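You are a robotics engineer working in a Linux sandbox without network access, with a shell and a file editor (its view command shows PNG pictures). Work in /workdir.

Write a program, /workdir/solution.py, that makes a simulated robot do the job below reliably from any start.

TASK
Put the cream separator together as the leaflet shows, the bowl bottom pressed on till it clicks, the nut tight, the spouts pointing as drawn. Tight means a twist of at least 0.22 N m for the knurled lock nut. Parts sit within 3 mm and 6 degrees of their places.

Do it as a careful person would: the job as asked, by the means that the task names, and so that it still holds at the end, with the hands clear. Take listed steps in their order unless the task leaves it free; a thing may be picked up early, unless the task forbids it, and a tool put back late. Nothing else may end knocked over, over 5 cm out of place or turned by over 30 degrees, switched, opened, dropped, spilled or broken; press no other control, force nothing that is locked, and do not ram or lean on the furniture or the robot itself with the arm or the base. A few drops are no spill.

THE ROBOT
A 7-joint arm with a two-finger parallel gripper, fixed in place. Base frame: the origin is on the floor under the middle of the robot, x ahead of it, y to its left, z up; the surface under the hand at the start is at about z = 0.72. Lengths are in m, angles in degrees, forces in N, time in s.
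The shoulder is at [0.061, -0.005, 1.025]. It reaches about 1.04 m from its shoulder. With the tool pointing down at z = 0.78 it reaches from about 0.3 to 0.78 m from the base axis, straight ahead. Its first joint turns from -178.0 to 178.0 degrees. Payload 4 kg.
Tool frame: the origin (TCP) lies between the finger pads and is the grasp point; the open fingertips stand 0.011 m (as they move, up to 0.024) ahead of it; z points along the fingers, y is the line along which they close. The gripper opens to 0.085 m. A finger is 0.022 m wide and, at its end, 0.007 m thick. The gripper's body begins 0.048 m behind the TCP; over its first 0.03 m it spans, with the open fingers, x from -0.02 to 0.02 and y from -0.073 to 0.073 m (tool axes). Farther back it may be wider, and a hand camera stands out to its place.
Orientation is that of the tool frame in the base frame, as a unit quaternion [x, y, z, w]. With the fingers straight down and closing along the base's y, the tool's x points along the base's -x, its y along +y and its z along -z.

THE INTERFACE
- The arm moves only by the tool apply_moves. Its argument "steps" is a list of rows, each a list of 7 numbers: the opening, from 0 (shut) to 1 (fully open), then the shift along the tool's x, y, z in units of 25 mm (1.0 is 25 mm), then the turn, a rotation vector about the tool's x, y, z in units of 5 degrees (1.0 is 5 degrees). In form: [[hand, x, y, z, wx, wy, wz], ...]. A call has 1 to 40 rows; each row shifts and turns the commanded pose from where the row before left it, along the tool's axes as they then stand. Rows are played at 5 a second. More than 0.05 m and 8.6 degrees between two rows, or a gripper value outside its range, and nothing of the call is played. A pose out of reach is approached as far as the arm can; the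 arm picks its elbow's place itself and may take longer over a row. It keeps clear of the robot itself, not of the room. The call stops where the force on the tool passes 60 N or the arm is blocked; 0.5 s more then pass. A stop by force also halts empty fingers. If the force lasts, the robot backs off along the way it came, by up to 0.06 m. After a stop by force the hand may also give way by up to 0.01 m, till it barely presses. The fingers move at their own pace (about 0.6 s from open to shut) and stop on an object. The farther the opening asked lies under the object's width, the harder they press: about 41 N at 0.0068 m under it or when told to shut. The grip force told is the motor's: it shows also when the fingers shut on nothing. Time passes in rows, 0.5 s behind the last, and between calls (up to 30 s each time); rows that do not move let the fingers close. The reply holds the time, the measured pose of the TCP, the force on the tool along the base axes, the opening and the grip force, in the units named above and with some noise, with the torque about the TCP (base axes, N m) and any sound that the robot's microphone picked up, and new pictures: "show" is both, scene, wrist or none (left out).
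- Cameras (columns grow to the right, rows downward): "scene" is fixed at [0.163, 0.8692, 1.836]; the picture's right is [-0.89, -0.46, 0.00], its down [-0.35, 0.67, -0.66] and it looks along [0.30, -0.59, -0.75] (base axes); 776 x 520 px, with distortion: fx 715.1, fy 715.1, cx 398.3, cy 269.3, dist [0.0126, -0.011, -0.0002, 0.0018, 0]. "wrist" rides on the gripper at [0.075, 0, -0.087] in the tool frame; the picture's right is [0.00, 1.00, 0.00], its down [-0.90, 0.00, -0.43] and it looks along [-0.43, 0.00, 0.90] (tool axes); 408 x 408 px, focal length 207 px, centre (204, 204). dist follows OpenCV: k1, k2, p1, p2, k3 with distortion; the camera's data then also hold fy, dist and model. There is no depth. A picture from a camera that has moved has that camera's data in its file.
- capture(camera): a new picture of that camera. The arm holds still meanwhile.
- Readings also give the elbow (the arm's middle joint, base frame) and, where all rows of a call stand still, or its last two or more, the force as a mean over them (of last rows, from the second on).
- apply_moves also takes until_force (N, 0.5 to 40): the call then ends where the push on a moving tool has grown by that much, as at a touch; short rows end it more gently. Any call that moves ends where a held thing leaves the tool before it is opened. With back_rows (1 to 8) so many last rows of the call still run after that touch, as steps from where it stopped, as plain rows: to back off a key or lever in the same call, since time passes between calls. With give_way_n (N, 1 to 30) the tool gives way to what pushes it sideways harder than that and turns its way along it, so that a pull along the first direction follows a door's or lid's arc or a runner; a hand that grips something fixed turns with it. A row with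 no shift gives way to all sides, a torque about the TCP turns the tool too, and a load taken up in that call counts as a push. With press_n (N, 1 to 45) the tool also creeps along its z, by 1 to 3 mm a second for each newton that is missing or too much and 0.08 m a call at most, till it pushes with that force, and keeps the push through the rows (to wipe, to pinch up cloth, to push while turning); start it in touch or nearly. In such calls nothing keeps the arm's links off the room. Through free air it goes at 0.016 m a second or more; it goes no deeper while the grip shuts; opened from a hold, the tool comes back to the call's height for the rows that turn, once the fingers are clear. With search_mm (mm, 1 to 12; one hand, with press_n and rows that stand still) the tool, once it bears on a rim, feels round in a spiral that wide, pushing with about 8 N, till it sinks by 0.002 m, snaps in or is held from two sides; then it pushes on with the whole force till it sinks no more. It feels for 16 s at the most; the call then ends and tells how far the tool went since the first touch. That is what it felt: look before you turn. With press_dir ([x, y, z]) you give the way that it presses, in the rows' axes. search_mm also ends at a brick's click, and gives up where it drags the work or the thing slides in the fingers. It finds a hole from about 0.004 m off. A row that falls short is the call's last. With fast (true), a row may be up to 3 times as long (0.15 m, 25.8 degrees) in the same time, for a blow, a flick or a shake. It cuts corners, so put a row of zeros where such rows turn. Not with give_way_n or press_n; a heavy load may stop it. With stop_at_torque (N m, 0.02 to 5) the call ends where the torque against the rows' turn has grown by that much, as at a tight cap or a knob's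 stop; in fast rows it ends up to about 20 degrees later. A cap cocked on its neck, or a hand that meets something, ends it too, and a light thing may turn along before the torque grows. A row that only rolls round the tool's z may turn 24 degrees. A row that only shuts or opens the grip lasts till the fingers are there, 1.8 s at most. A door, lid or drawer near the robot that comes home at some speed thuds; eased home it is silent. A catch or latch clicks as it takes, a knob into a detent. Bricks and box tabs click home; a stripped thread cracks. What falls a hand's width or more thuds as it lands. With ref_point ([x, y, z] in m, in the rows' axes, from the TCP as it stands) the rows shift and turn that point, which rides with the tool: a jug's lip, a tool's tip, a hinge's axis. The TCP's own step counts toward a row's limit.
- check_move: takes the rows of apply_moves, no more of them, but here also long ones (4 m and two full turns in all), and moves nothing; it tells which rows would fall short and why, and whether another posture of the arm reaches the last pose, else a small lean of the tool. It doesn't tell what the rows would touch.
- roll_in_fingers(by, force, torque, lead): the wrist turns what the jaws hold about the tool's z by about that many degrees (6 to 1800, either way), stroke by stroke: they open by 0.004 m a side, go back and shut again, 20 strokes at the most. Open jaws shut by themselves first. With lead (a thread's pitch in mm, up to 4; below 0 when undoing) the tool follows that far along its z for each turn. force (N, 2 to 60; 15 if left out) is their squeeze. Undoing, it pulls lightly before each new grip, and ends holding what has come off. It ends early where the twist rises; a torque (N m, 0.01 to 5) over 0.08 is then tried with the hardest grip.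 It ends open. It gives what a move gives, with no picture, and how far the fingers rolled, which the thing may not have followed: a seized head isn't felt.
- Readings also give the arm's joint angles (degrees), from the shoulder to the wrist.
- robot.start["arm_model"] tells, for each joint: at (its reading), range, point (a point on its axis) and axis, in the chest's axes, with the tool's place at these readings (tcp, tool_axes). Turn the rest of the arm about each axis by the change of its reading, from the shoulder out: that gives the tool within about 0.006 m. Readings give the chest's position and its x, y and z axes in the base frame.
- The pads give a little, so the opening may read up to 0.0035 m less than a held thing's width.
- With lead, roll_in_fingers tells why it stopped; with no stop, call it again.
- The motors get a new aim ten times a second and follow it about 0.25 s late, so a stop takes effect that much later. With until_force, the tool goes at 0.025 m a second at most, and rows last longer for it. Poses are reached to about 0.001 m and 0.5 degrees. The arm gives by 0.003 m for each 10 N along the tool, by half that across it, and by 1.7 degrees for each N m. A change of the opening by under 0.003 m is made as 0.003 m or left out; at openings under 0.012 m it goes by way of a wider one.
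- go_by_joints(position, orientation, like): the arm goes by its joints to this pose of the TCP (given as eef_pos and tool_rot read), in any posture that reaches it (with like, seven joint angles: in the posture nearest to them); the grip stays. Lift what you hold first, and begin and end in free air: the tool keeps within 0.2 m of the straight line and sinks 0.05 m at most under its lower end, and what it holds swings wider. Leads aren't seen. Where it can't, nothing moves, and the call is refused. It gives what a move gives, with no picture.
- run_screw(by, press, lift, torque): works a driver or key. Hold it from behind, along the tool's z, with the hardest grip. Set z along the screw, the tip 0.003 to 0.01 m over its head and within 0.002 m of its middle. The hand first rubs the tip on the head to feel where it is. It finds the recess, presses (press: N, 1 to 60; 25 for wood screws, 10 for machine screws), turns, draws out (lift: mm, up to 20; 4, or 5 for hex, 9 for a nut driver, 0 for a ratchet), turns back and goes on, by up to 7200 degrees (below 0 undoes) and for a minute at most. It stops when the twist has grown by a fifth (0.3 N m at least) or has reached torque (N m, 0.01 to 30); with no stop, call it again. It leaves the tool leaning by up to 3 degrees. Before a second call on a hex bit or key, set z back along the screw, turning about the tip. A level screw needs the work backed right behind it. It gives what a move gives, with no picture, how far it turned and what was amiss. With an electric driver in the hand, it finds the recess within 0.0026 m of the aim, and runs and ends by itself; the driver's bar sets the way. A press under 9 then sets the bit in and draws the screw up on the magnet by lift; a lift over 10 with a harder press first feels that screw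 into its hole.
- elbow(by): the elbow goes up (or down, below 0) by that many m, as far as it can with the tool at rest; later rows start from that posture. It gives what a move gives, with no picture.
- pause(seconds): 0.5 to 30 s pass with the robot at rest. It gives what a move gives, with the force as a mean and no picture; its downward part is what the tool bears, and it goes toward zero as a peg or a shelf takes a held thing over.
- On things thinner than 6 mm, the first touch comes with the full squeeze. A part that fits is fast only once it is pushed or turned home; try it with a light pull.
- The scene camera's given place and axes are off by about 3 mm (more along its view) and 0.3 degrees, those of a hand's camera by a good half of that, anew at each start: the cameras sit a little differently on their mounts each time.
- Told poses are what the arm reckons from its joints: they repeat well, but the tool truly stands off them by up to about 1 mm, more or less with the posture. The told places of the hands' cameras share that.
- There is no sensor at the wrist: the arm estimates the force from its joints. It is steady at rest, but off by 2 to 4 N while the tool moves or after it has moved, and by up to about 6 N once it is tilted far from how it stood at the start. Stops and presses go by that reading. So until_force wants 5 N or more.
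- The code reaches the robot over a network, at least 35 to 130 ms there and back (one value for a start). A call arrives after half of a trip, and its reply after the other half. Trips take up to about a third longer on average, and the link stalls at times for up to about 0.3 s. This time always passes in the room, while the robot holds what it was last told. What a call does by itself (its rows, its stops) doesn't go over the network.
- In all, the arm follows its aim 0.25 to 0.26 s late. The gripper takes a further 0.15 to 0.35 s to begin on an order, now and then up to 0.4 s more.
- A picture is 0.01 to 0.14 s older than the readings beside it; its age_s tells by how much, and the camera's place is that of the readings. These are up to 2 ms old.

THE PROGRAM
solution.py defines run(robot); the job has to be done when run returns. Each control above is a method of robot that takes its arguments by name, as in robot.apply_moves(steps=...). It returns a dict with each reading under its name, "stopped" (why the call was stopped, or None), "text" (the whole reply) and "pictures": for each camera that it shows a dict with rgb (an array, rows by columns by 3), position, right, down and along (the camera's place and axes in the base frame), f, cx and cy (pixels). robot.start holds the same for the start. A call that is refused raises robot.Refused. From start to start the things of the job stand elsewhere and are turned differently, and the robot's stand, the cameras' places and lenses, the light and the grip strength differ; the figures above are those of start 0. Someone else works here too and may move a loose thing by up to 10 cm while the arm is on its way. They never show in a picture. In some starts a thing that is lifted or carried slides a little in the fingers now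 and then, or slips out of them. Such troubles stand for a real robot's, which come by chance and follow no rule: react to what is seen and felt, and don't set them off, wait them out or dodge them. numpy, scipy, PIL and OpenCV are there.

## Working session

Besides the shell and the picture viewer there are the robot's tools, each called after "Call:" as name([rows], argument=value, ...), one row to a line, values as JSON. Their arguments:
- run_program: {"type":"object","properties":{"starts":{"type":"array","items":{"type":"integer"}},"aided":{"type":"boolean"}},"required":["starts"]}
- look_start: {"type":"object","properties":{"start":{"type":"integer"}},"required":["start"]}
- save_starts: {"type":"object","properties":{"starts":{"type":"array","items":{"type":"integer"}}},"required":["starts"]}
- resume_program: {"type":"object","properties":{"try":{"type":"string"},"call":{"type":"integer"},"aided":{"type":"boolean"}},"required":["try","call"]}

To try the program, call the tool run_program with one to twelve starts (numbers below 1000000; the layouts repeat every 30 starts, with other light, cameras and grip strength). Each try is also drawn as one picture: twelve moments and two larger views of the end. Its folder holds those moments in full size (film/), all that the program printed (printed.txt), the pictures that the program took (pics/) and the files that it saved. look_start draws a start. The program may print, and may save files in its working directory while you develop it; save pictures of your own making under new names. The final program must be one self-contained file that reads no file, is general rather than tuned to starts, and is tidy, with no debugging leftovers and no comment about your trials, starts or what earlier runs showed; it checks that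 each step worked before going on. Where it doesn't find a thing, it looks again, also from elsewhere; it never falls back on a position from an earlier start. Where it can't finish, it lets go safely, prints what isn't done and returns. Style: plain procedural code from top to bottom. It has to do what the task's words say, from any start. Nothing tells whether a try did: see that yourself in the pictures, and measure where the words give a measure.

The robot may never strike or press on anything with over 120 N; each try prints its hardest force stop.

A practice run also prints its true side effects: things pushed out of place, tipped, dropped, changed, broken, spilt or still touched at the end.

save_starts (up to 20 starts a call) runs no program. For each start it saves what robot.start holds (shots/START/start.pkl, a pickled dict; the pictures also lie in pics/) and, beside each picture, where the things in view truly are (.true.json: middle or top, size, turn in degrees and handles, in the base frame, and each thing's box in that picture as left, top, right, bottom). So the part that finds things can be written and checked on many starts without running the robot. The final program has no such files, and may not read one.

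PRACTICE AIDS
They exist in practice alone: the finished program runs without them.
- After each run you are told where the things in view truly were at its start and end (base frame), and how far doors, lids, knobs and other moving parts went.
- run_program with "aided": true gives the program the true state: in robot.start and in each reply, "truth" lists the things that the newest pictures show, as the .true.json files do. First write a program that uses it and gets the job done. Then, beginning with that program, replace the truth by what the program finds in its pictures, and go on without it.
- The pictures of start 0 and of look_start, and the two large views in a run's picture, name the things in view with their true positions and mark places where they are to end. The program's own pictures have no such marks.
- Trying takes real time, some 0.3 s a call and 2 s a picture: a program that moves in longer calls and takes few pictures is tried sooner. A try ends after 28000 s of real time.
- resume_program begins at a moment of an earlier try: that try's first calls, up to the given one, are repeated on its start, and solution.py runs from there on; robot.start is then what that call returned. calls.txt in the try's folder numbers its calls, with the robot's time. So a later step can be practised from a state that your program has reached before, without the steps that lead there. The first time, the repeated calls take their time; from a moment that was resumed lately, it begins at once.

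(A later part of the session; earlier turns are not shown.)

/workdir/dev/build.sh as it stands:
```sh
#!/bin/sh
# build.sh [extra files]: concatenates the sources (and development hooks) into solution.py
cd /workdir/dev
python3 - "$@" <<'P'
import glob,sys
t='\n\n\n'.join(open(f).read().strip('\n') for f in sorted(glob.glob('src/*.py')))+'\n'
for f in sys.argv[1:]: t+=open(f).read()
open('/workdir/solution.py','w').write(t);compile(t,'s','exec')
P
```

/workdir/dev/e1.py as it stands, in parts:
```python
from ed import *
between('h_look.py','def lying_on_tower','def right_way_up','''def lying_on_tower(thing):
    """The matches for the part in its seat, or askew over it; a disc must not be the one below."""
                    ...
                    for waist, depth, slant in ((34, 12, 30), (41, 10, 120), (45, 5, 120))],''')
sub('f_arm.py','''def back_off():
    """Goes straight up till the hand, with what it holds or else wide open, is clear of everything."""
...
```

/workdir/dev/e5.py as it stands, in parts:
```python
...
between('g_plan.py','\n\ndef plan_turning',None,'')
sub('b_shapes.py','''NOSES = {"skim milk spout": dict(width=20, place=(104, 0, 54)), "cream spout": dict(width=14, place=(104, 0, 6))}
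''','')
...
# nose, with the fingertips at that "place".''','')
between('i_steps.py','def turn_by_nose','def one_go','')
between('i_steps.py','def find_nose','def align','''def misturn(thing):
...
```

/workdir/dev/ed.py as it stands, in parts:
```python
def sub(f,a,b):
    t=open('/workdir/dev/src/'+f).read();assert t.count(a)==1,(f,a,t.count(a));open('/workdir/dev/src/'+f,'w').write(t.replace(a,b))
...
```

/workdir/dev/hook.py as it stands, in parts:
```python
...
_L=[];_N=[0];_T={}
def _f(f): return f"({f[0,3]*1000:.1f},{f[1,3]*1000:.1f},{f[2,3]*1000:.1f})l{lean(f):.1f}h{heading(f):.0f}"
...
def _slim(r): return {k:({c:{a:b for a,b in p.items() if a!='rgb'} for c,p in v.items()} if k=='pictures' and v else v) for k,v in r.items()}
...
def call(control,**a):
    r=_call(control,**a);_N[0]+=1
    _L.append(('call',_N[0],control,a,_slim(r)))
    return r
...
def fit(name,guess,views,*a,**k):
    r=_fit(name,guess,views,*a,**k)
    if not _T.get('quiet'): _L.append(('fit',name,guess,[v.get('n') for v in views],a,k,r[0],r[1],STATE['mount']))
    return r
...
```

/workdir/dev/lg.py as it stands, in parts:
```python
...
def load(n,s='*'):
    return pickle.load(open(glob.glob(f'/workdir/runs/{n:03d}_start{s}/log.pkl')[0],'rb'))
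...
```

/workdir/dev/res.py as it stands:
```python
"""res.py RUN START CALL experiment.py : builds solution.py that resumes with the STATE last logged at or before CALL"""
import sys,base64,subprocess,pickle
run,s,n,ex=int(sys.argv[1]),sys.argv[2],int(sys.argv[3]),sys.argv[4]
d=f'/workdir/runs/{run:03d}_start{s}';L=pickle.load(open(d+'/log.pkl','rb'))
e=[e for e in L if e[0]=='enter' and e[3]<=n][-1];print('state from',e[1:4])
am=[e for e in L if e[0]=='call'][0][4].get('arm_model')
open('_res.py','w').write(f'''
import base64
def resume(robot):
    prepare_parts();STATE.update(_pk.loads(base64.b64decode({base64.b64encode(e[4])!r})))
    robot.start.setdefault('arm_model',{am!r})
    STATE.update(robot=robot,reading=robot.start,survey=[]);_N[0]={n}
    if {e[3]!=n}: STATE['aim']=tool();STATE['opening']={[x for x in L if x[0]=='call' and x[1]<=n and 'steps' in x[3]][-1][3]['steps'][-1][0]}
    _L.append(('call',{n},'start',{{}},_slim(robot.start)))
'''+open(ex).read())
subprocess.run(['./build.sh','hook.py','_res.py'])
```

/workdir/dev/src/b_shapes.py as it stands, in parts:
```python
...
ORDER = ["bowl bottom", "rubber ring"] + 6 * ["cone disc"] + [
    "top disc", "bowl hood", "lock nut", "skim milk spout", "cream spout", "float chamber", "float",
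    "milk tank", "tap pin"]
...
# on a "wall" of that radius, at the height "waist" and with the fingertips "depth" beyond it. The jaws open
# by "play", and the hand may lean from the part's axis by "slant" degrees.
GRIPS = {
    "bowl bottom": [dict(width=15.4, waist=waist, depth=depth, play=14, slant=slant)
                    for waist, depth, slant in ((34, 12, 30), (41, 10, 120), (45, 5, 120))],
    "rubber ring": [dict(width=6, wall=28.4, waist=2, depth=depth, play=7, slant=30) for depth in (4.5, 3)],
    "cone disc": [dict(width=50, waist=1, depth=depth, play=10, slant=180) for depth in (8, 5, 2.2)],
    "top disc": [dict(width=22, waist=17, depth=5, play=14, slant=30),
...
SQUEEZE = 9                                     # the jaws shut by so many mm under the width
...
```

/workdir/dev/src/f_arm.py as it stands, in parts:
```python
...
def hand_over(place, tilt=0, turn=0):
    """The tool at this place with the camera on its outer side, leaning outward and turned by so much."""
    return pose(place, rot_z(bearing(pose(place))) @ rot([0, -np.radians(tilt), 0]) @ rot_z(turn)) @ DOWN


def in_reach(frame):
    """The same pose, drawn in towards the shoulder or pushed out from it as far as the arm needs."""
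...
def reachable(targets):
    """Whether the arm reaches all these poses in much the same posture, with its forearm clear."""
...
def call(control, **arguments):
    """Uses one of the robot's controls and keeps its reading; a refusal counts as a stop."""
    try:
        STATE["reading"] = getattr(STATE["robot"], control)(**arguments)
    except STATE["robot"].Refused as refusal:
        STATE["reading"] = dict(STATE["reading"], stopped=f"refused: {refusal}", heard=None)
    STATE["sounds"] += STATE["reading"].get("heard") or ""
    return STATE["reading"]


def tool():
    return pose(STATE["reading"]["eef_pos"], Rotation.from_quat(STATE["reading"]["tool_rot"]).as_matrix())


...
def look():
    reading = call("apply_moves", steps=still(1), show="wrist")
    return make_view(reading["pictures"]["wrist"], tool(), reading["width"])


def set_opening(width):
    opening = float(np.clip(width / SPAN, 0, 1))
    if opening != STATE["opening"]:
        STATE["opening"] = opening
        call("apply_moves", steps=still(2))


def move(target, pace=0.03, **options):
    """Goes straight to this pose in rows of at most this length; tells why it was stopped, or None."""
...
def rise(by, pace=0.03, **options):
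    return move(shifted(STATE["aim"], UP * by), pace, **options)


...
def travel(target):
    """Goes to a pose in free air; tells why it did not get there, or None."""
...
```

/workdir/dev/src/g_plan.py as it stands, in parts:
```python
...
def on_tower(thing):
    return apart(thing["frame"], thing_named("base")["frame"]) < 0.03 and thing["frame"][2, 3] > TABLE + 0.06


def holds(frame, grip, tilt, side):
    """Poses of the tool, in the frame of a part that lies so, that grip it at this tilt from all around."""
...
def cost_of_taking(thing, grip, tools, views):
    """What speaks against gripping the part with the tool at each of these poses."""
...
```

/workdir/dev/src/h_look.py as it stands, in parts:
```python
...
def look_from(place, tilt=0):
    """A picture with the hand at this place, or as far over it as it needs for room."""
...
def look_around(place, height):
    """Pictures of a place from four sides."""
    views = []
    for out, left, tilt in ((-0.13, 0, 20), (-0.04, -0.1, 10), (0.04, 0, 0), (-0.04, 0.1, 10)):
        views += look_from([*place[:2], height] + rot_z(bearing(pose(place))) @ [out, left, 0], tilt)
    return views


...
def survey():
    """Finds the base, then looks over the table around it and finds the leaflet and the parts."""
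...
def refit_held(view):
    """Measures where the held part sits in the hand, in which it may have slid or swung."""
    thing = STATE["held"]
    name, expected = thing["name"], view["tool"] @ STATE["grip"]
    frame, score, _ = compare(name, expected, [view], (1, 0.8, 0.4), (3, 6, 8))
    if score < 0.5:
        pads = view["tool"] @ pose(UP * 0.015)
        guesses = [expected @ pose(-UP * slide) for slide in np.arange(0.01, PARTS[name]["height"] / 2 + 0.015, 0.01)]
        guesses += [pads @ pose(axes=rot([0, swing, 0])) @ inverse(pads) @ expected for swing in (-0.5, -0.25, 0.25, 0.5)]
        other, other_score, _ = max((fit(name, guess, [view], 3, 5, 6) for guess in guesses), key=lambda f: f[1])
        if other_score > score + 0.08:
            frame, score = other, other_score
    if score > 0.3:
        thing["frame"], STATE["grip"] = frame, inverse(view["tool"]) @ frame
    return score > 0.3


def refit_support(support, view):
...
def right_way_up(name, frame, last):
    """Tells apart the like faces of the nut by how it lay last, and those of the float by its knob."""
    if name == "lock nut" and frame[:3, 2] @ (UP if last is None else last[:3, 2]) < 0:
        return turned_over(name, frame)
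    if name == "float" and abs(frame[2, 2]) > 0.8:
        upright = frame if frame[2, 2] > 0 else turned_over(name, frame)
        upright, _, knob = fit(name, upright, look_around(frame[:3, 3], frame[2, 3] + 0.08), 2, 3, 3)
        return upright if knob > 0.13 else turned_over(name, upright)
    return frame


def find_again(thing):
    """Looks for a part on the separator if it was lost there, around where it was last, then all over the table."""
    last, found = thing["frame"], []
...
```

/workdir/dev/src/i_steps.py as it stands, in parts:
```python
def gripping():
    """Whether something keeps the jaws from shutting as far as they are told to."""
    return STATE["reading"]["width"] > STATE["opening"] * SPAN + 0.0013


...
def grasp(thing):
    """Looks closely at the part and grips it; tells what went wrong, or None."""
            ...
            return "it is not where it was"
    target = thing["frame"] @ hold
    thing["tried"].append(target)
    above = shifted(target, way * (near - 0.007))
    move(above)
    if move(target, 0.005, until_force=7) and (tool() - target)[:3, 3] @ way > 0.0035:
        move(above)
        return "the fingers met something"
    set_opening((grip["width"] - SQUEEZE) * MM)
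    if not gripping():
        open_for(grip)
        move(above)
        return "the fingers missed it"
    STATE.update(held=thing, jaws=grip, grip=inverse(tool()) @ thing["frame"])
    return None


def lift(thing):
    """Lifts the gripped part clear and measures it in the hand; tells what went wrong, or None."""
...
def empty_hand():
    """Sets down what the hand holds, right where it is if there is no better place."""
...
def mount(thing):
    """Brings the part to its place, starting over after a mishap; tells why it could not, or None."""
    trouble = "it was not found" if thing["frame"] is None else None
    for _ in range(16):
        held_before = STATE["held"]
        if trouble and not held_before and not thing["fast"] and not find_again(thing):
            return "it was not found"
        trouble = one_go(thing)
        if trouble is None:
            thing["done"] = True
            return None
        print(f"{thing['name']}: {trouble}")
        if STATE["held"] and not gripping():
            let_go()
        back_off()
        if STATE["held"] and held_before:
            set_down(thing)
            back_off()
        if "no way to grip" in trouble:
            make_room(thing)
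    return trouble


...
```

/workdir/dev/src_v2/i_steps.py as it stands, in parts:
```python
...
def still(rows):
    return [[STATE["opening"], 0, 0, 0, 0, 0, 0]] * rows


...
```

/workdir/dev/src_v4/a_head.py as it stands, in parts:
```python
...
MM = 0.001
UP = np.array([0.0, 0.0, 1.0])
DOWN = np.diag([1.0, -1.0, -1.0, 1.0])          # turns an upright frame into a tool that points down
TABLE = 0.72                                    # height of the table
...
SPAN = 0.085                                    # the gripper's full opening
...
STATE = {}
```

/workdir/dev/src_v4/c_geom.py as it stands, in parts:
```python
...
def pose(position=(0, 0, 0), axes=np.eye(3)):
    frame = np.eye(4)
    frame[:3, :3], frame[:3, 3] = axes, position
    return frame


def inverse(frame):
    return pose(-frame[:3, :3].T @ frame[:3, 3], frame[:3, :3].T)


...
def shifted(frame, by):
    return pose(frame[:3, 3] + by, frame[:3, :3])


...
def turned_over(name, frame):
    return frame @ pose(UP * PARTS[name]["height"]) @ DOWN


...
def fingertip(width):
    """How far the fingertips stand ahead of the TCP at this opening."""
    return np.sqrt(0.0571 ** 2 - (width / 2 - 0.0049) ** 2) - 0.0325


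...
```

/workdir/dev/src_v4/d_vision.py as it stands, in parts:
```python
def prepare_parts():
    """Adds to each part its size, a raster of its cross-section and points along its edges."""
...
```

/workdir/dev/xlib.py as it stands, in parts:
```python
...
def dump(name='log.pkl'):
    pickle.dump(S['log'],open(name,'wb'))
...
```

```bash
cd /workdir/dev; cat ed.py; python3 - <<'P'
from ed import *
sub('i_steps.py','''    set_opening((grip["width"] - SQUEEZE) * MM)
    if not gripping():''','''    if grip.get("flush"):
        move(shifted(target, -way * 0.005), 0.002, until_force=7)
    set_opening((grip["width"] - grip.get("squeeze", SQUEEZE)) * MM)
    if not gripping():''')
sub('i_steps.py','''        if "no way to grip" in trouble:''','''        if "no way to grip" in trouble and not on_tower(thing):''')
P
cat > x4.py <<'E'

def _true(name,near):
    r=call("apply_moves",steps=still(1),show="wrist")
    ts=[t for t in r.get('truth',[]) if t['name']==name]
    if not ts: return None
    return min(ts,key=lambda t:np.linalg.norm(np.array(t['centre'])-near[:3,3]))
def run(robot):
    _L.append(('call',0,'start',{},_slim(robot.start)))
    try:
        prepare_parts()
        things = [dict(name=name, frame=None, seated=False, fast=False, done=name == "base", tried=[]) for name in ["base"] + ORDER]
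        STATE.update(robot=robot, reading=robot.start, things=things, racks=[], mount=np.eye(4), leaflet=None, held=None, opening=1.0, sounds="", setbacks=0)
        STATE["aim"] = tool(); survey()
        th=things[3]
        print(grasp(th) or lift(th)); empty_hand()
        V=[(0,9),(1,9),(1,4),(1,2.5),(0,4),(0,2.5)]
        k=int(abs(STATE['table'][0,3]*1e5))%6; V=V[k:]+V[:k]
        for fl,sq in V*2:
            GRIPS["cone disc"]=[dict(width=50,waist=1,depth=2.2,play=10,slant=5,flush=fl,squeeze=sq)]
            set_opening(SPAN);th['tried']=[]
            vs=look_from(th['frame'][:3,3]+UP*0.15)
            t=_true('cone disc',th['frame'])
            if t is None: print('not seen');break
            if t['tilt']>30: print('lies at',t['tilt']);break
            th['frame']=pose(np.array(t['centre'])-UP*0.00525)
            a=grasp(th);w=STATE['reading']['width'];f=STATE['reading']['ft_force'][2];z=(tool()[2,3]-fingertip(0.05)-th['frame'][2,3])*1000
            b=a or lift(th);t=_true('cone disc',tool())
            if not b:
                h=tool();travel(in_reach(shifted(h,[0,0.15*np.sign(-h[1,3]),0.15])));travel(h);t2=_true('cone disc',tool())
            print(f"fl{fl} sq{sq}: z0 {th['frame'][2,3] if a else 0:.4f} tip{z:.1f} w{w*1000:.1f} f{f:.0f} {b}",t and t['tilt'],'' if b else (gripping(),t2 and t2['tilt']))
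            empty_hand()
        th=things[2]
        print('ring',grasp(th) or lift(th)); empty_hand()
        for k in range(2):
            find_again(th);print('ring',_f(th['frame']),grasp(th) or lift(th),STATE['reading']['width']); empty_hand()
    finally: _pk.dump(_L,open('log.pkl','wb'))
E
./build.sh hook.py x4.py
```

```text
def sub(f,a,b):
    t=open('/workdir/dev/src/'+f).read();assert t.count(a)==1,(f,a,t.count(a));open('/workdir/dev/src/'+f,'w').write(t.replace(a,b))
def between(f,a,b,new):
    t=open('/workdir/dev/src/'+f).read();i=t.index(a);j=t.index(b,i) if b else len(t);open('/workdir/dev/src/'+f,'w').write(t[:i]+new+t[j:])
```

Call:
run_program(starts=[1,2,3,4], aided=true)

```text
start 1: the program ran to its end; ended at 448 s after 307 calls; force stops 1, the hardest at 60 N; side effects: none; picture: runs/033_start1/film.png
truly, at the start (base frame, m): separator base middle [0.63, -0.035, 0.77], turned -90.0 degrees; rubber ring middle [0.471, 0.233, 0.737], turned -91.0 degrees; cone disc middle [0.473, 0.314, 0.743], turned -91.0 degrees; cone disc middle [0.551, 0.151, 0.743], turned -91.0 degrees; cone disc middle [0.552, 0.232, 0.743], turned -91.0 degrees; cone disc middle [0.554, 0.313, 0.743], turned -91.0 degrees; cone disc middle [0.633, 0.15, 0.743], turned -91.0 degrees; cone disc middle [0.634, 0.231, 0.743], turned -91.0 degrees; top disc middle [0.519, 0.04, 0.731], turned 82.0 degrees; bowl hood middle [0.714, 0.149, 0.75], turned -91.0 degrees; skim milk spout middle [0.514, -0.271, 0.765], turned -78.0 degrees; cream spout middle [0.516, -0.427, 0.741], turned -168.0 degrees; float chamber middle [0.684, -0.235, 0.744], turned -78.0 degrees; float middle [0.764, 0.391, 0.734], turned 84.0 degrees; milk tank middle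 [0.754, -0.477, 0.767], turned 123.0 degrees; tap pin middle [0.514, 0.385, 0.776], turned -91.0 degrees
truly, at the end (base frame, m): separator base middle [0.63, -0.035, 0.77], turned -90.0 degrees; rubber ring middle [0.48, -0.034, 0.722], turned -99.0 degrees; cone disc middle [0.473, 0.314, 0.743], turned -91.0 degrees; cone disc middle [0.551, 0.151, 0.743], turned -91.0 degrees; cone disc middle [0.552, 0.232, 0.743], turned -91.0 degrees; cone disc middle [0.49, -0.13, 0.725], turned 178.0 degrees; cone disc middle [0.633, 0.15, 0.743], turned -91.0 degrees; cone disc middle [0.634, 0.231, 0.743], turned -91.0 degrees; top disc middle [0.519, 0.04, 0.731], turned 82.0 degrees; bowl hood middle [0.714, 0.149, 0.75], turned -91.0 degrees; skim milk spout middle [0.514, -0.271, 0.765], turned -78.0 degrees; cream spout middle [0.516, -0.427, 0.741], turned -168.0 degrees; float chamber middle [0.684, -0.235, 0.744], turned -78.0 degrees; float middle [0.764, 0.391, 0.734], turned 84.0 degrees; milk tank middle [0.754, -0.477, 0.767], turned 123.0 degrees; tap pin middle [0.514, 0.385, 0.776], turned -91.0 degrees
None
fl0 sq4: z0 0.7200 tip15.4 w59.9 f-1 the fingers missed it 0 
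fl0 sq2.5: z0 0.0000 tip0.4 w49.6 f4 it did not come along 0 
fl0 sq9: z0 0.0000 tip4.5 w42.9 f9 it did not come along 0 
fl1 sq9: z0 0.7200 tip15.1 w59.9 f-2 the fingers missed it 0 
fl1 sq4: z0 0.0000 tip0.6 w48.5 f5 it did not come along 0 
fl1 sq2.5: z0 0.7200 tip15.5 w59.9 f-1 the fingers missed it 0 
fl0 sq4: z0 0.0000 tip0.7 w48.1 f4 it did not come along 0 
fl0 sq2.5: z0 0.7200 tip15.4 w59.9 f-0 the fingers missed it 0 
fl0 sq9: z0 0.7200 tip15.0 w59.9 f-1 the fingers missed it 0 
fl1 sq9: z0 0.7200 tip15.7 w60.3 f-1 the fingers missed it 0 
fl1 sq4: z0 0.7200 tip14.7 w59.6 f-1 the fingers missed it 0 
fl1 sq2.5: z0 0.7200 tip16.1 w60.3 f-1 the fingers missed it 0 
ring None
ring (475.6,83.3,729.6)l19.2h0 None 0.0063
ring (479.5,-33.9,719.3)l1.0h0 None 0.0059

start 2: the program ran to its end; ended at 442 s after 298 calls; force stops 0; side effects: none; picture: runs/033_start2/film.png
truly, at the start (base frame, m): separator base middle [0.53, 0.015, 0.77], turned -90.0 degrees; rubber ring middle [0.378, 0.278, 0.737], turned -90.0 degrees; cone disc middle [0.378, 0.359, 0.743], turned -90.0 degrees; cone disc middle [0.459, 0.197, 0.743], turned -90.0 degrees; cone disc middle [0.459, 0.278, 0.743], turned -90.0 degrees; cone disc middle [0.459, 0.359, 0.743], turned -90.0 degrees; cone disc middle [0.541, 0.197, 0.743], turned -90.0 degrees; cone disc middle [0.541, 0.278, 0.743], turned -90.0 degrees; top disc middle [0.481, 0.513, 0.731], turned -150.0 degrees; bowl hood middle [0.622, 0.197, 0.75], turned -90.0 degrees; skim milk spout middle [0.438, -0.195, 0.765], turned -87.0 degrees; cream spout middle [0.408, -0.394, 0.741], turned 99.0 degrees; float chamber middle [0.611, -0.186, 0.744], turned -87.0 degrees; float middle [0.376, 0.529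, 0.728], turned 55.0 degrees; milk tank middle [0.659, -0.39, 0.768], turned 108.0 degrees; tap pin middle [0.418, 0.43, 0.776], turned -90.0 degrees
truly, at the end (base frame, m): separator base middle [0.53, 0.015, 0.77], turned -90.0 degrees; rubber ring middle [0.731, -0.085, 0.722], turned -124.0 degrees; cone disc middle [0.638, 0.319, 0.732], turned -165.0 degrees; cone disc middle [0.464, 0.198, 0.743], turned -90.0 degrees; cone disc middle [0.464, 0.279, 0.743], turned -90.0 degrees; cone disc middle [0.465, 0.36, 0.743], turned -90.0 degrees; cone disc middle [0.546, 0.197, 0.743], turned -90.0 degrees; cone disc middle [0.546, 0.279, 0.743], turned -90.0 degrees; top disc middle [0.481, 0.513, 0.731], turned -150.0 degrees; bowl hood middle [0.627, 0.196, 0.75], turned -90.0 degrees; skim milk spout middle [0.438, -0.195, 0.765], turned -87.0 degrees; cream spout middle [0.408, -0.394, 0.741], turned 99.0 degrees; float chamber middle [0.611, -0.186, 0.744], turned -87.0 degrees; float middle [0.376, 0.529, 0.728], turned 55.0 degrees; milk tank middle [0.659, -0.39, 0.768], turned 108.0 degrees; tap pin middle [0.424, 0.431, 0.776], turned -90.0 degrees
None
fl0 sq4: z0 0.7271 tip15.1 w60.0 f-0 the fingers missed it 0 
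fl0 sq2.5: z0 0.7271 tip15.6 w60.0 f-0 the fingers missed it 0 
fl0 sq9: z0 0.7271 tip15.2 w60.0 f-1 the fingers missed it 0 
fl1 sq9: z0 0.7271 tip15.3 w60.4 f-0 the fingers missed it 0 
fl1 sq4: z0 0.0000 tip0.6 w47.9 f10 it did not come along 0 
fl1 sq2.5: z0 0.7271 tip15.5 w60.0 f0 the fingers missed it 0 
fl0 sq4: z0 0.7271 tip15.3 w60.4 f0 the fingers missed it 0 
fl0 sq2.5: z0 0.7271 tip15.7 w60.0 f0 the fingers missed it 0 
fl0 sq9: z0 0.7271 tip15.8 w60.0 f-1 the fingers missed it 0 
fl1 sq9: z0 0.0000 tip0.7 w47.9 f12 it did not come along 0 
fl1 sq4: z0 0.0000 tip-1.4 w55.9 f9 it did not come along 0 
fl1 sq2.5: z0 0.7271 tip15.1 w60.8 f0 the fingers missed it 0 
ring None
ring (731.2,-83.6,718.4)l0.4h-0 None 0.0061
ring (731.2,-83.5,718.8)l0.4h0 None 0.0061

start 3: the program ran to its end; ended at 453 s after 300 calls; force stops 0; side effects: none; picture: runs/033_start3/film.png
truly, at the start (base frame, m): separator base middle [0.53, 0.065, 0.77], turned -90.0 degrees; rubber ring middle [0.362, 0.322, 0.737], turned -87.0 degrees; cone disc middle [0.358, 0.403, 0.743], turned -87.0 degrees; cone disc middle [0.447, 0.245, 0.743], turned -87.0 degrees; cone disc middle [0.443, 0.326, 0.743], turned -87.0 degrees; cone disc middle [0.439, 0.407, 0.743], turned -87.0 degrees; cone disc middle [0.529, 0.249, 0.743], turned -87.0 degrees; cone disc middle [0.525, 0.33, 0.743], turned -87.0 degrees; top disc middle [0.596, 0.505, 0.738], turned 149.0 degrees; bowl hood middle [0.61, 0.253, 0.75], turned -87.0 degrees; skim milk spout middle [0.449, -0.152, 0.765], turned -92.0 degrees; cream spout middle [0.389, -0.411, 0.74], turned -67.0 degrees; float chamber middle [0.76, -0.033, 0.737], turned -60.0 degrees; float middle [0.636, 0.365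, 0.735], turned -51.0 degrees; milk tank middle [0.619, -0.335, 0.768], turned 165.0 degrees; tap pin middle [0.395, 0.476, 0.776], turned -87.0 degrees
truly, at the end (base frame, m): separator base middle [0.53, 0.065, 0.77], turned -90.0 degrees; rubber ring middle [0.63, -0.134, 0.729], turned -145.0 degrees; cone disc middle [0.358, 0.403, 0.743], turned -87.0 degrees; cone disc middle [0.447, 0.245, 0.743], turned -87.0 degrees; cone disc middle [0.443, 0.326, 0.743], turned -87.0 degrees; cone disc middle [0.439, 0.407, 0.743], turned -87.0 degrees; cone disc middle [0.383, -0.025, 0.725], turned -135.0 degrees; cone disc middle [0.525, 0.33, 0.743], turned -87.0 degrees; top disc middle [0.596, 0.505, 0.738], turned 149.0 degrees; bowl hood middle [0.61, 0.253, 0.75], turned -87.0 degrees; skim milk spout middle [0.449, -0.152, 0.765], turned -92.0 degrees; cream spout middle [0.389, -0.411, 0.74], turned -67.0 degrees; float chamber middle [0.76, -0.033, 0.737], turned -60.0 degrees; float middle [0.636, 0.365, 0.735], turned -51.0 degrees; milk tank middle [0.619, -0.335, 0.768], turned 165.0 degrees; tap pin middle [0.395, 0.476, 0.776], turned -87.0 degrees
None
fl0 sq2.5: z0 0.7201 tip17.1 w60.4 f-0 the fingers missed it 0 
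fl0 sq9: z0 0.7201 tip15.7 w60.4 f-1 the fingers missed it 0 
fl1 sq9: z0 0.0000 tip4.1 w42.8 f15 it did not come along 0 
fl1 sq4: z0 0.0000 tip1.1 w48.0 f8 it did not come along 0 
fl1 sq2.5: z0 0.7201 tip15.4 w60.0 f-1 the fingers missed it 0 
fl0 sq4: z0 0.0000 tip0.4 w49.2 f5 it did not come along 0 
fl0 sq2.5: z0 0.7201 tip15.3 w60.0 f0 the fingers missed it 0 
fl0 sq9: z0 0.7200 tip15.1 w60.0 f-1 the fingers missed it 0 
fl1 sq9: z0 0.7201 tip15.1 w60.4 f-0 the fingers missed it 0 
fl1 sq4: z0 0.0000 tip1.0 w48.0 f9 it did not come along 0 
fl1 sq2.5: z0 0.0000 tip0.5 w49.6 f6 it did not come along 0 
fl0 sq4: z0 0.0000 tip0.6 w48.4 f4 it did not come along 0 
ring None
ring (629.9,-132.7,726.3)l0.7h0 None 0.006
ring (629.8,-132.9,726.6)l0.4h-0 None 0.006

start 4: the program ran to its end; ended at 449 s after 295 calls; force stops 0; side effects: none; picture: runs/033_start4/film.png
truly, at the start (base frame, m): separator base middle [0.63, 0.115, 0.77], turned -90.0 degrees; rubber ring middle [0.478, 0.378, 0.737], turned -90.0 degrees; cone disc middle [0.478, 0.459, 0.743], turned -90.0 degrees; cone disc middle [0.559, 0.297, 0.743], turned -90.0 degrees; cone disc middle [0.559, 0.378, 0.743], turned -90.0 degrees; cone disc middle [0.559, 0.459, 0.743], turned -90.0 degrees; cone disc middle [0.641, 0.297, 0.743], turned -90.0 degrees; cone disc middle [0.641, 0.378, 0.743], turned -90.0 degrees; top disc middle [0.455, 0.598, 0.731], turned -162.0 degrees; bowl hood middle [0.722, 0.297, 0.75], turned -90.0 degrees; skim milk spout middle [0.535, -0.065, 0.765], turned -88.0 degrees; cream spout middle [0.513, -0.271, 0.741], turned 176.0 degrees; float chamber middle [0.708, -0.059, 0.744], turned -88.0 degrees; float middle [0.72, 0.412,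 0.735], turned -50.0 degrees; milk tank middle [0.723, -0.318, 0.767], turned 79.0 degrees; tap pin middle [0.518, 0.53, 0.776], turned -90.0 degrees
truly, at the end (base frame, m): separator base middle [0.63, 0.115, 0.77], turned -90.0 degrees; rubber ring middle [0.479, 0.064, 0.722], turned -130.0 degrees; cone disc middle [0.491, 0.272, 0.732], turned -165.0 degrees; cone disc middle [0.566, 0.301, 0.743], turned -90.0 degrees; cone disc middle [0.566, 0.382, 0.743], turned -90.0 degrees; cone disc middle [0.566, 0.462, 0.743], turned -90.0 degrees; cone disc middle [0.648, 0.301, 0.743], turned -90.0 degrees; cone disc middle [0.648, 0.382, 0.743], turned -90.0 degrees; top disc middle [0.455, 0.598, 0.731], turned -162.0 degrees; bowl hood middle [0.728, 0.302, 0.75], turned -90.0 degrees; skim milk spout middle [0.535, -0.065, 0.765], turned -88.0 degrees; cream spout middle [0.513, -0.271, 0.741], turned 176.0 degrees; float chamber middle [0.708, -0.059, 0.744], turned -88.0 degrees; float middle [0.727, 0.417, 0.735], turned -49.0 degrees; milk tank middle [0.723, -0.318, 0.767], turned 79.0 degrees; tap pin middle [0.525, 0.534, 0.776], turned -90.0 degrees
None
fl0 sq4: z0 0.7269 tip15.2 w60.1 f-0 the fingers missed it 0 
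fl0 sq2.5: z0 0.7269 tip15.5 w60.1 f0 the fingers missed it 0 
fl0 sq9: z0 0.7269 tip15.5 w60.1 f1 the fingers missed it 0 
fl1 sq9: z0 0.0000 tip4.2 w42.4 f12 it did not come along 0 
fl1 sq4: z0 0.7269 tip14.8 w60.1 f-1 the fingers missed it 0 
fl1 sq2.5: z0 0.7269 tip15.0 w60.1 f-1 the fingers missed it 0 
fl0 sq4: z0 0.7269 tip16.0 w59.6 f0 the fingers missed it 0 
fl0 sq2.5: z0 0.7269 tip16.0 w60.1 f-2 the fingers missed it 0 
fl0 sq9: z0 0.7269 tip15.7 w60.5 f-2 the fingers missed it 0 
fl1 sq9: z0 0.7269 tip14.7 w60.5 f-1 the fingers missed it 0 
fl1 sq4: z0 0.7269 tip17.9 w59.6 f-1 the fingers missed it 0 
fl1 sq2.5: z0 0.7269 tip15.5 w60.1 f-0 the fingers missed it 0 
ring None
ring (479.7,63.6,719.4)l0.6h0 None 0.0061
ring (479.3,65.4,719.0)l0.3h0 None 0.0061
```

```bash
cd /workdir/dev; python3 - <<'P'
from rd import *
L=pickle.load(open('/workdir/runs/033_start3/log.pkl','rb'))
idx=[i for i,e in enumerate(L) if e[0]=='say' and e[1].startswith('lift') and 'not come' in e[1]]
for i in idx[1:5]:
    cs=[e for e in L[:i] if e[0]=='call'][-5:]
    for e in cs:
        r=e[4];st=e[3].get('steps')
        print(e[1],len(st),np.round(st[-1],2).tolist()[:4],'z',r['eef_pos'][2],'w',r['width'],'g',r['gripper_force'],'F',r['ft_force'],(r['stopped'] or '')[:70])
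    print()
print([e[4]['text'] for e in L[:idx[1]] if e[0]=='call'][-2])
P
python3 - <<'P'
import json,glob
f=sorted(glob.glob('/workdir/shots/*/pics/*wrist.true.json'))[0]
for t in json.load(open(f)) if isinstance(json.load(open(f)),list) else json.load(open(f)).values():
    print(t)
P
```

```text
95 4 [0.71, 0.0, 0.0, 0.17] z 0.7395 w 0.06 g 0.1 F [-3.1, 0.0, -0.8] 
96 3 [0.71, 0.0, 0.0, 0.07] z 0.7392 w 0.06 g 0.1 F [-2.0, 0.0, -0.6] stopped in row 3: the force on the tool changed by as much as was aske
97 2 [0.54, 0.0, 0.0, 0.0] z 0.7421 w 0.048 g 19.7 F [-3.3, 0.2, 7.7] 
98 5 [0.54, 0.0, -0.0, -0.26] z 0.7564 w 0.046 g 0.1 F [-2.3, 0.4, -1.5] stopped in row 3: the held thing left the tool; the commanded pose is 
99 2 [0.71, 0.0, 0.0, 0.0] z 0.7564 w 0.0604 g 0.1 F [-2.3, 0.3, -1.6] 

128 1 [0.71, -0.0, 0.0, 0.28] z 0.7563 w 0.06 g 0.0 F [-1.0, 0.3, -1.2] 
129 4 [0.71, 0.0, 0.0, 0.17] z 0.7393 w 0.06 g 0.0 F [-0.1, 1.1, -0.4] 
130 2 [0.54, 0.0, 0.0, 0.0] z 0.7414 w 0.0492 g 7.6 F [-1.0, -0.4, 5.4] 
131 4 [0.54, 0.0, 0.0, -0.32] z 0.7496 w 0.0424 g 0.1 F [-0.3, -1.0, 0.3] stopped in row 2: the held thing left the tool; the commanded pose is 
132 2 [0.71, 0.0, 0.0, 0.0] z 0.7495 w 0.0604 g 0.1 F [0.4, -0.8, 0.8] 

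194 4 [0.71, 0.0, 0.0, 0.17] z 0.7395 w 0.0604 g 0.0 F [0.1, -1.9, 0.1] 
195 3 [0.71, 0.0, 0.0, 0.07] z 0.739 w 0.0604 g 0.7 F [-0.1, -1.8, 0.3] stopped in row 3: the force on the tool changed by as much as was aske
196 2 [0.54, 0.0, 0.0, 0.0] z 0.742 w 0.048 g 19.1 F [-1.9, -1.4, 9.2] 
197 5 [0.54, 0.0, 0.0, -0.26] z 0.7549 w 0.0488 g 1.2 F [-0.3, -1.2, -2.1] stopped in row 3: the held thing left the tool; the commanded pose is 
198 2 [0.71, 0.0, 0.0, 0.0] z 0.7546 w 0.0604 g 0.1 F [-0.3, -1.2, -1.8] 

211 4 [0.71, 0.0, 0.0, 0.17] z 0.7398 w 0.0604 g 0.0 F [-1.0, -1.1, 0.6] 
212 3 [0.71, 0.0, 0.0, 0.07] z 0.739 w 0.0604 g 0.1 F [-0.6, -1.4, 1.6] stopped in row 3: the force on the tool changed by as much as was aske
213 2 [0.56, 0.0, 0.0, 0.0] z 0.7415 w 0.0496 g 21.1 F [-1.3, -0.7, 6.3] 
214 5 [0.56, 0.0, -0.0, -0.26] z 0.7512 w 0.0476 g 0.2 F [-1.4, 0.1, 0.7] stopped in row 3: the held thing left the tool; the commanded pose is 
215 2 [0.71, 0.0, 0.0, 0.0] z 0.7513 w 0.0608 g 0.0 F [-1.4, 0.1, 0.7] 

t: 166.5
eef_pos: [0.3823, -0.029, 0.7564]
tool_rot: [1.0, -0.002, 0.002, -0.001]
ft_force: [-2.3, 0.4, -1.5]
ft_torque: [-0.01, -0.34, -0.08]
width: 0.046
gripper_force: 0.1
joint angles: [-6.0, 35.0, -0.7, 130.0, 1.2, 14.9, 4.1]
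elbow: [0.299, -0.031, 1.37]
joints allow a turn about the tool's z of: [250.0, -240.0]
chest position: [0.0, -0.0001, 1.0248]
chest axes: [[1.0, 0.0, 0.0], [0.0, 1.0, 0.0], [0.0, 0.0, 1.0]]
stopped in row 3: the held thing left the tool; the commanded pose is now the measured one
0.0
[{'name': 'separator base', 'centre': [0.58, -0.085, 0.77], 'size': [0.148, 0.132, 0.1], 'yaw': -90.0, 'tilt': 0, 'foot_top_z': [0.72, 0.82], 'box': [0, 163, 93, 231]}, {'name': 'rubber ring', 'centre': [0.429, 0.169, 0.737], 'size': [0.061, 0.061, 0.004], 'yaw': -89.0, 'tilt': 0, 'foot_top_z': [0.735, 0.739], 'box': [145, 99, 179, 136]}, {'name': 'cone disc', 'centre': [0.427, 0.25, 0.743], 'size': [0.05, 0.05, 0.011], 'yaw': -89.0, 'tilt': 0, 'foot_top_z': [0.738, 0.748], 'box': [192, 102, 220, 132]}, {'name': 'cone disc', 'centre': [0.511, 0.09, 0.743], 'size': [0.05, 0.05, 0.011], 'yaw': -89.0, 'tilt': 0, 'foot_top_z': [0.738, 0.748], 'box': [112, 150, 138, 176]}, {'name': 'cone disc', 'centre': [0.51, 0.171, 0.743], 'size': [0.05, 0.05, 0.011], 'yaw': -89.0, 'tilt': 0, 'foot_top_z': [0.738, 0.748], 'box': [153, 150, 179, 175]}, {'name': 'cone disc', 'centre': [0.508, 0.252, 0.743], 'size': [0.05, 0.05, 0.011], 'yaw': -89.0, 'tilt': 0, 'foot_top_z': [0.738, 0.748], 'box': [194, 149, 220, 174]}, {'name': 'cone disc', 'centre': [0.593, 0.091, 0.743], 'size': [0.05, 0.05, 0.011], 'yaw': -89.0, 'tilt': 0, 'foot_top_z': [0.738, 0.748], 'box': [120, 190, 144, 212]}, {'name': 'cone disc', 'centre': [0.592, 0.172, 0.743], 'size': [0.05, 0.05, 0.011], 'yaw': -89.0, 'tilt': 0, 'foot_top_z': [0.738, 0.748], 'box': [158, 189, 181, 211]}, {'name': 'top disc', 'centre': [0.574, 0.395, 0.731], 'size': [0.05, 0.05, 0.021], 'yaw': 178.0, 'tilt': 0, 'foot_top_z': [0.72, 0.741], 'box': [260, 178, 284, 200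]}, {'name': 'bowl hood', 'centre': [0.674, 0.093, 0.75], 'size': [0.06, 0.06, 0.046], 'yaw': -89.0, 'tilt': 0, 'foot_top_z': [0.727, 0.772], 'box': [123, 219, 152, 247]}, {'name': 'skim milk spout', 'centre': [0.491, -0.276, 0.765], 'size': [0.11, 0.177, 0.077], 'yaw': -85.0, 'tilt': 0, 'foot_top_z': [0.727, 0.804]}, {'name': 'cream spout', 'centre': [0.5, -0.507, 0.741], 'size': [0.11, 0.177, 0.029], 'yaw': 175.0, 'tilt': 0, 'foot_top_z': [0.727, 0.756]}, {'name': 'float chamber', 'centre': [0.664, -0.261, 0.744], 'size': [0.11, 0.11, 0.035], 'yaw': -85.0, 'tilt': 0, 'foot_top_z': [0.727, 0.762], 'box': [0, 216, 11, 249]}, {'name': 'float', 'centre': [0.667, 0.304, 0.735], 'size': [0.056, 0.056, 0.017], 'yaw': 106.0, 'tilt': 0, 'foot_top_z': [0.727, 0.744], 'box': [217, 217, 241, 241]}, {'name': 'milk tank', 'centre': [0.713, -0.496, 0.766], 'size': [0.159, 0.159, 0.082], 'yaw': -173.0, 'tilt': 7, 'foot_top_z': [0.713, 0.82]}, {'name': 'tap pin', 'centre': [0.466, 0.322, 0.776], 'size': [0.02, 0.02, 0.097], 'yaw': -89.0, 'tilt': 0, 'foot_top_z': [0.728, 0.825], 'box': [239, 134, 261, 154]}]
```

```bash
cd /workdir/dev; cat > x5.py <<'E'
def _true(name,near):
    r=call("apply_moves",steps=still(1),show="wrist")
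    ts=[t for t in r.get('truth',[]) if t['name']==name]
    return min(ts,key=lambda t:np.linalg.norm(np.array(t['centre'])-near[:3,3]))
def st(tag):
    r=STATE['reading'];return f"{tag} tip{(tool()[2,3]-fingertip(r['width'])-TABLE)*1000:.1f} w{r['width']*1000:.1f} g{r['gripper_force']:.0f} f{r['ft_force'][2]:.0f}"
def run(robot):
    resume(robot)
    try:
        rise(0.02)
        for w1,dz,w2,turn in ((53,0,49,0),(53,-1.5,49,0),(53,-4,49,0),(53,-1.5,48,11),(53,-1.5,49.5,22),(53,-8,48,30),(54,-1.5,46,0),(53,-1.5,49,90)):
            set_opening(0.06)
            t=_true('cone disc',tool());c=np.array(t['centre']);c[2]=TABLE
            at=lambda h,w:hand_over(c+UP*(h*MM+fingertip(w*MM)),0,turn)
            move(at(15,60));set_opening(0.057);move(at(0,57),0.003);set_opening(w1*MM);move(at(dz,50),0.001);o=[st('a')]
            set_opening(w2*MM);o.append(st('b'))
            for h in (0.5,2,4,8,20):
                s=move(at(h,50),0.001);o.append(st(str(h))+('!' if s else ''))
                if s: break
            t=_true('cone disc',tool())
            print(w1,dz,w2,turn,' | '.join(o),t['centre'][2],t['tilt'])
            if gripping(): move(at(1,50),0.003)
            set_opening(0.06);rise(0.02)
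    finally: _pk.dump(_L,open('log.pkl','wb'))
E
python3 res.py 33 3 128 x5.py
```

```text
state from ('grasp', 'cone disc', 122)
```

Call:
resume_program(try="033_start3", call=128, aided=true)

```text
start 3: the program ran to its end; ended at 354 s after 113 calls; force stops 1, the hardest at 60 N; side effects: none; picture: runs/034_start3/film.png
truly, at the start (base frame, m): separator base middle [0.53, 0.065, 0.77], turned -90.0 degrees; rubber ring middle [0.362, 0.322, 0.737], turned -87.0 degrees; cone disc middle [0.358, 0.403, 0.743], turned -87.0 degrees; cone disc middle [0.447, 0.245, 0.743], turned -87.0 degrees; cone disc middle [0.443, 0.326, 0.743], turned -87.0 degrees; cone disc middle [0.439, 0.407, 0.743], turned -87.0 degrees; cone disc middle [0.529, 0.249, 0.743], turned -87.0 degrees; cone disc middle [0.525, 0.33, 0.743], turned -87.0 degrees; top disc middle [0.596, 0.505, 0.738], turned 149.0 degrees; bowl hood middle [0.61, 0.253, 0.75], turned -87.0 degrees; skim milk spout middle [0.449, -0.152, 0.765], turned -92.0 degrees; cream spout middle [0.389, -0.411, 0.74], turned -67.0 degrees; float chamber middle [0.76, -0.033, 0.737], turned -60.0 degrees; float middle [0.636, 0.365, 0.735], turned -51.0 degrees; milk tank middle [0.619, -0.335, 0.768], turned 165.0 degrees; tap pin middle [0.395, 0.476, 0.776], turned -87.0 degrees
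truly, at the end (base frame, m): separator base middle [0.53, 0.065, 0.77], turned -90.0 degrees; rubber ring middle [0.362, 0.322, 0.737], turned -87.0 degrees; cone disc middle [0.358, 0.403, 0.743], turned -87.0 degrees; cone disc middle [0.447, 0.245, 0.743], turned -87.0 degrees; cone disc middle [0.443, 0.326, 0.743], turned -87.0 degrees; cone disc middle [0.439, 0.407, 0.743], turned -87.0 degrees; cone disc middle [0.384, -0.033, 0.725], turned -139.0 degrees; cone disc middle [0.525, 0.33, 0.743], turned -87.0 degrees; top disc middle [0.596, 0.505, 0.738], turned 149.0 degrees; bowl hood middle [0.61, 0.253, 0.75], turned -87.0 degrees; skim milk spout middle [0.449, -0.152, 0.765], turned -92.0 degrees; cream spout middle [0.389, -0.411, 0.74], turned -67.0 degrees; float chamber middle [0.76, -0.033, 0.737], turned -60.0 degrees; float middle [0.636, 0.365, 0.735], turned -51.0 degrees; milk tank middle [0.619, -0.335, 0.768], turned 165.0 degrees; tap pin middle [0.395, 0.476, 0.776], turned -87.0 degrees
53 0 49 0 a tip0.2 w52.0 g0 f1 | b tip0.2 w49.2 g0 f2 | 0.5 tip0.2 w49.2 g0 f1 | 2 tip1.4 w49.2 g0 f0 | 4 tip3.6 w49.2 g0 f0 | 8 tip7.5 w49.2 g0 f1 | 20 tip19.1 w49.2 g0 f1 0.725 0
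53 -1.5 49 0 a tip0.3 w52.4 g1 f7 | b tip0.2 w48.8 g2 f7 | 0.5 tip0.2 w48.8 g2 f3 | 2 tip0.6 w48.8 g1 f-0 | 4 tip2.8 w48.8 g1 f-0 | 8 tip6.7 w48.8 g1 f-1 | 20 tip18.4 w48.8 g1 f0 0.743 0
53 -4 49 0 a tip0.1 w53.6 g3 f13 | b tip0.0 w48.8 g5 f16 | 0.5 tip0.2 w48.4 g2 f4 | 2 tip0.4 w48.4 g2 f1 | 4 tip2.8 w47.6 g0 f-0! 0.725 0
53 -1.5 48 11 a tip0.2 w51.6 g1 f7 | b tip0.2 w49.6 g41 f7 | 0.5 tip0.1 w49.6 g10 f1! 0.725 0
53 -1.5 49.5 22 a tip1.6 w52.8 g0 f1 | b tip1.1 w50.0 g0 f1 | 0.5 tip3.2 w50.0 g0 f0 | 2 tip4.2 w50.0 g0 f-0 | 4 tip6.5 w50.0 g0 f-0 | 8 tip10.5 w50.0 g0 f-0 | 20 tip22.3 w50.0 g0 f-1 0.725 0
53 -8 48 30 a tip0.1 w53.6 g2 f28 | b tip-0.7 w60.4 g19 f34 | 0.5 tip-0.0 w48.4 g10 f31 | 2 tip-0.0 w48.4 g10 f29 | 4 tip0.1 w48.4 g10 f24 | 8 tip3.0 w46.0 g1 f4! 0.725 0
54 -1.5 46 0 a tip0.1 w53.2 g1 f8 | b tip0.3 w48.0 g17 f10 | 0.5 tip0.5 w48.0 g4 f2! 0.725 0
53 -1.5 49 90 a tip0.3 w53.2 g0 f2 | b tip-0.0 w48.4 g1 f5 | 0.5 tip0.1 w48.4 g0 f-1 | 2 tip2.3 w48.4 g0 f-2 | 4 tip4.5 w48.4 g0 f-2 | 8 tip7.6 w48.4 g0 f-2 | 20 tip19.6 w48.4 g0 f-1 0.745 0
```

```bash
cd /workdir/dev; cp -r src src_v5; python3 - <<'P'
from ed import *
sub('i_steps.py','''    if grip.get("flush"):
        move(shifted(target, -way * 0.005), 0.002, until_force=7)
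    set_opening((grip["width"] - grip.get("squeeze", SQUEEZE)) * MM)
    if not gripping():''','''    if "pinch" in grip:
        move(shifted(target, -way * 0.004), 0.002, until_force=7)
    squeezes = grip.get("pinch", [SQUEEZE])
    set_opening((grip["width"] - squeezes[len(thing["tried"]) % len(squeezes)]) * MM)
    STATE["pinching"] = "pinch" in grip
    if not gripping():''')
sub('i_steps.py','''    """Whether something keeps the jaws from shutting as far as they are told to."""
    return STATE["reading"]["width"] > STATE["opening"] * SPAN + 0.0013''','''    """Whether something keeps the jaws from shutting as far as they are told to; a light pinch can only be seen."""
    return STATE["pinching"] or STATE["reading"]["width"] > STATE["opening"] * SPAN + 0.0013''')
sub('i_steps.py','''held=None, opening=1.0, sounds=""''','''held=None, pinching=False, opening=1.0, sounds=""''')
sub('f_arm.py','''        STATE["opening"] = opening
''','''        STATE.update(opening=opening, pinching=False)
''')
sub('f_arm.py','''    STATE["sounds"] += STATE["reading"].get("heard") or ""
''','''    STATE["sounds"] += STATE["reading"].get("heard") or ""
    STATE["pinching"] &= "left the tool" not in (STATE["reading"]["stopped"] or "")
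''')
sub('h_look.py','''        thing["frame"], STATE["grip"] = frame, inverse(view["tool"]) @ frame
    return score > 0.3''','''        thing["frame"], STATE["grip"] = frame, inverse(view["tool"]) @ frame
    else:
        STATE["pinching"] = False
    return score > 0.3''')
sub('h_look.py','''    """Tells apart the like faces of the nut by how it lay last, and those of the float by its knob."""
''','''    """Tells the nut's like faces apart by how it lay last, the float's by its knob and a disc's by its hole."""
''')
sub('h_look.py','''        return upright if knob > 0.13 else turned_over(name, upright)
''','''        return upright if knob > 0.13 else turned_over(name, upright)
    if name == "cone disc":
        views = look_around(frame[:3, 3], frame[2, 3] + 0.1)
        same, other = (fit(name, guess, views, 1, 1, 2) for guess in (frame, frame @ pose(UP * 1.8 * MM) @ DOWN))
        return other[0] if other[2] > same[2] + 0.15 else frame
''')
sub('b_shapes.py','''    "cone disc": [dict(width=50, waist=1, depth=depth, play=10, slant=180) for depth in (8, 5, 2.2)],''','''    "cone disc": [*(dict(width=50, waist=1, depth=depth, play=10, slant=180) for depth in (8, 5, 4)),
                  dict(width=50, waist=1, depth=1.5, play=6, slant=0, pinch=(1.6, 1.2, 0.8))],''')
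sub('b_shapes.py','''# by "play", and the hand may lean from the part's axis by "slant" degrees.''','''# by "play", and the hand may lean from the part's axis by "slant" degrees. A thin rim that lies flat
# springs out of a firm grip: it is taken with the fingertips on the ground, shut by just a "pinch".''')
P
grep -n "^def fit" -A42 src/d_vision.py
cat > x6.py <<'E'

def run(robot):
    _L.append(('call',0,'start',{},_slim(robot.start)))
    try:
        prepare_parts()
        things = [dict(name=name, frame=None, seated=False, fast=False, done=name == "base", tried=[]) for name in ["base"] + ORDER]
        STATE.update(robot=robot, reading=robot.start, things=things, racks=[], mount=np.eye(4), leaflet=None, held=None, pinching=False, opening=1.0, sounds="", setbacks=0)
        STATE["aim"] = tool(); survey()
        mount(things[1]);mount(things[2])
        for k,th in enumerate(things[3:7]):
            if k%2==0:
                grasp(th) or lift(th); empty_hand()
            else:
                # turn it over: take it with a leaning hand and let go of it past the vertical
                keep=GRIPS["cone disc"];GRIPS["cone disc"]=keep[:1]
                g=keep[0];opts=[(c,h) for t in (60,-60) for around in [holds(th['frame'],g,t,1)] for c,h in zip(cost_of_taking(th,g,th['frame']@around,STATE['survey']),around)]
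                h=next(h for c,h in sorted(opts,key=lambda o:o[0]) if reachable([th['frame']@h,shifted(th['frame']@h,UP*0.07)]))
                pg=plan_grip;globals()['plan_grip']=lambda *a:(g,h)
                print('tilted',grasp(th) or lift(th));globals()['plan_grip']=pg;GRIPS["cone disc"]=keep
                if STATE['held']:
                    STATE['grip']=turned_over('cone disc',STATE['grip']);th['frame']=tool()@STATE['grip']
                empty_hand()
            find_again(th);print(k,'lies',_f(th['frame']),[(t['centre'],t['tilt']) for t in STATE['reading'].get('truth',[]) if t['name']=='cone disc' and np.linalg.norm(np.array(t['centre'])-th['frame'][:3,3])<0.03])
            t=mount(th);print(k,'->',t)
            if t: break
        empty_hand();look()
    finally: _pk.dump(_L,open('log.pkl','wb'))
E
./build.sh hook.py x6.py
```

```text
161:def fit(name, guess, views, shift=3, rise=2, tilt=2, spin=0, cover=()):
162-    """Fits the part to the views from a guess that is off by about so many mm and degrees.
163-
164-    Gives the pose, the share of its visible edges that the pictures bear out, and that of its second rim alone.
165-    """
166-    spread = np.r_[np.array([shift, shift, rise]) * MM, np.radians([tilt, tilt, spin])] + 1e-6
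167-    random = np.random.default_rng(0)
168-    frame, total = guess, np.zeros(6)
169-    for scale in (1.0, 0.3):
170-        offsets = np.arange(-14, 14.1, 0.5)
171-        profiles = [p for p in (edge_profiles(name, frame, view, offsets, cover) for view in views) if p]
172-        if not profiles:
173-            return guess, 0.0, 0.0
174-        strength = np.vstack([p["strength"] for p in profiles])
175-        slope = np.vstack([p["slope"] for p in profiles])
176-        keep = random.permutation(len(slope))[:500]
177-        strength, slope = strength[keep] / (strength[keep] + 2 * FAINT), slope[keep]
178-        mean, sigma = np.zeros(6), spread * scale
179-        for blur in (2.5, 2, 1.5, 1, 0.5)[0 if scale == 1 else 2:]:
180-            table = cv2.GaussianBlur(strength, (0, 1), blur * scale ** 0.5)
181-            trials = mean + sigma * random.normal(size=(400, 6))
182-            trials[0] = mean
183-            index = np.clip(np.rint(trials @ slope.T * 2) + len(offsets) // 2, 0, len(offsets) - 1).astype(int)
184-            merit = table[np.arange(len(slope)), index].mean(1) - 0.004 * (((total + trials) / spread) ** 2).sum(1)
185-            best = trials[np.argsort(-merit)[:20]]
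186-            mean, sigma = best[:6].mean(0), best.std(0) + 0.05 * spread * scale
187-        frame, total = moved(name, frame, mean), total + mean
188-    offsets = np.arange(-2.5, 2.6, 0.5)
189-    for _ in range(3):
190-        profiles = [p for p in (edge_profiles(name, frame, view, offsets, cover) for view in views) if p]
191-        if not profiles:
192-            return guess, 0.0, 0.0
193-        for profile in profiles:
194-            profile["miss"], profile["trust"] = nearest_edges(profile, offsets)
195-        slope, miss, trust = (np.concatenate([p[key] for p in profiles]) for key in ("slope", "miss", "trust"))
196-        change = np.zeros(6)
197-        for _ in range(4):
198-            weight = trust / (1 + ((miss - slope @ change) / 0.6) ** 2)
199-            change = np.linalg.solve(slope.T @ (slope * weight[:, None]) + np.diag(spread ** -2),
200-                                     slope.T @ (weight * miss) - total / spread ** 2)
201-        frame, total = moved(name, frame, change), total + change
202-    weight, edge = (np.concatenate([p[key] for p in profiles]) for key in ("weight", "edge"))
203-    borne = trust * np.exp(-(miss - slope @ change) ** 2)
```

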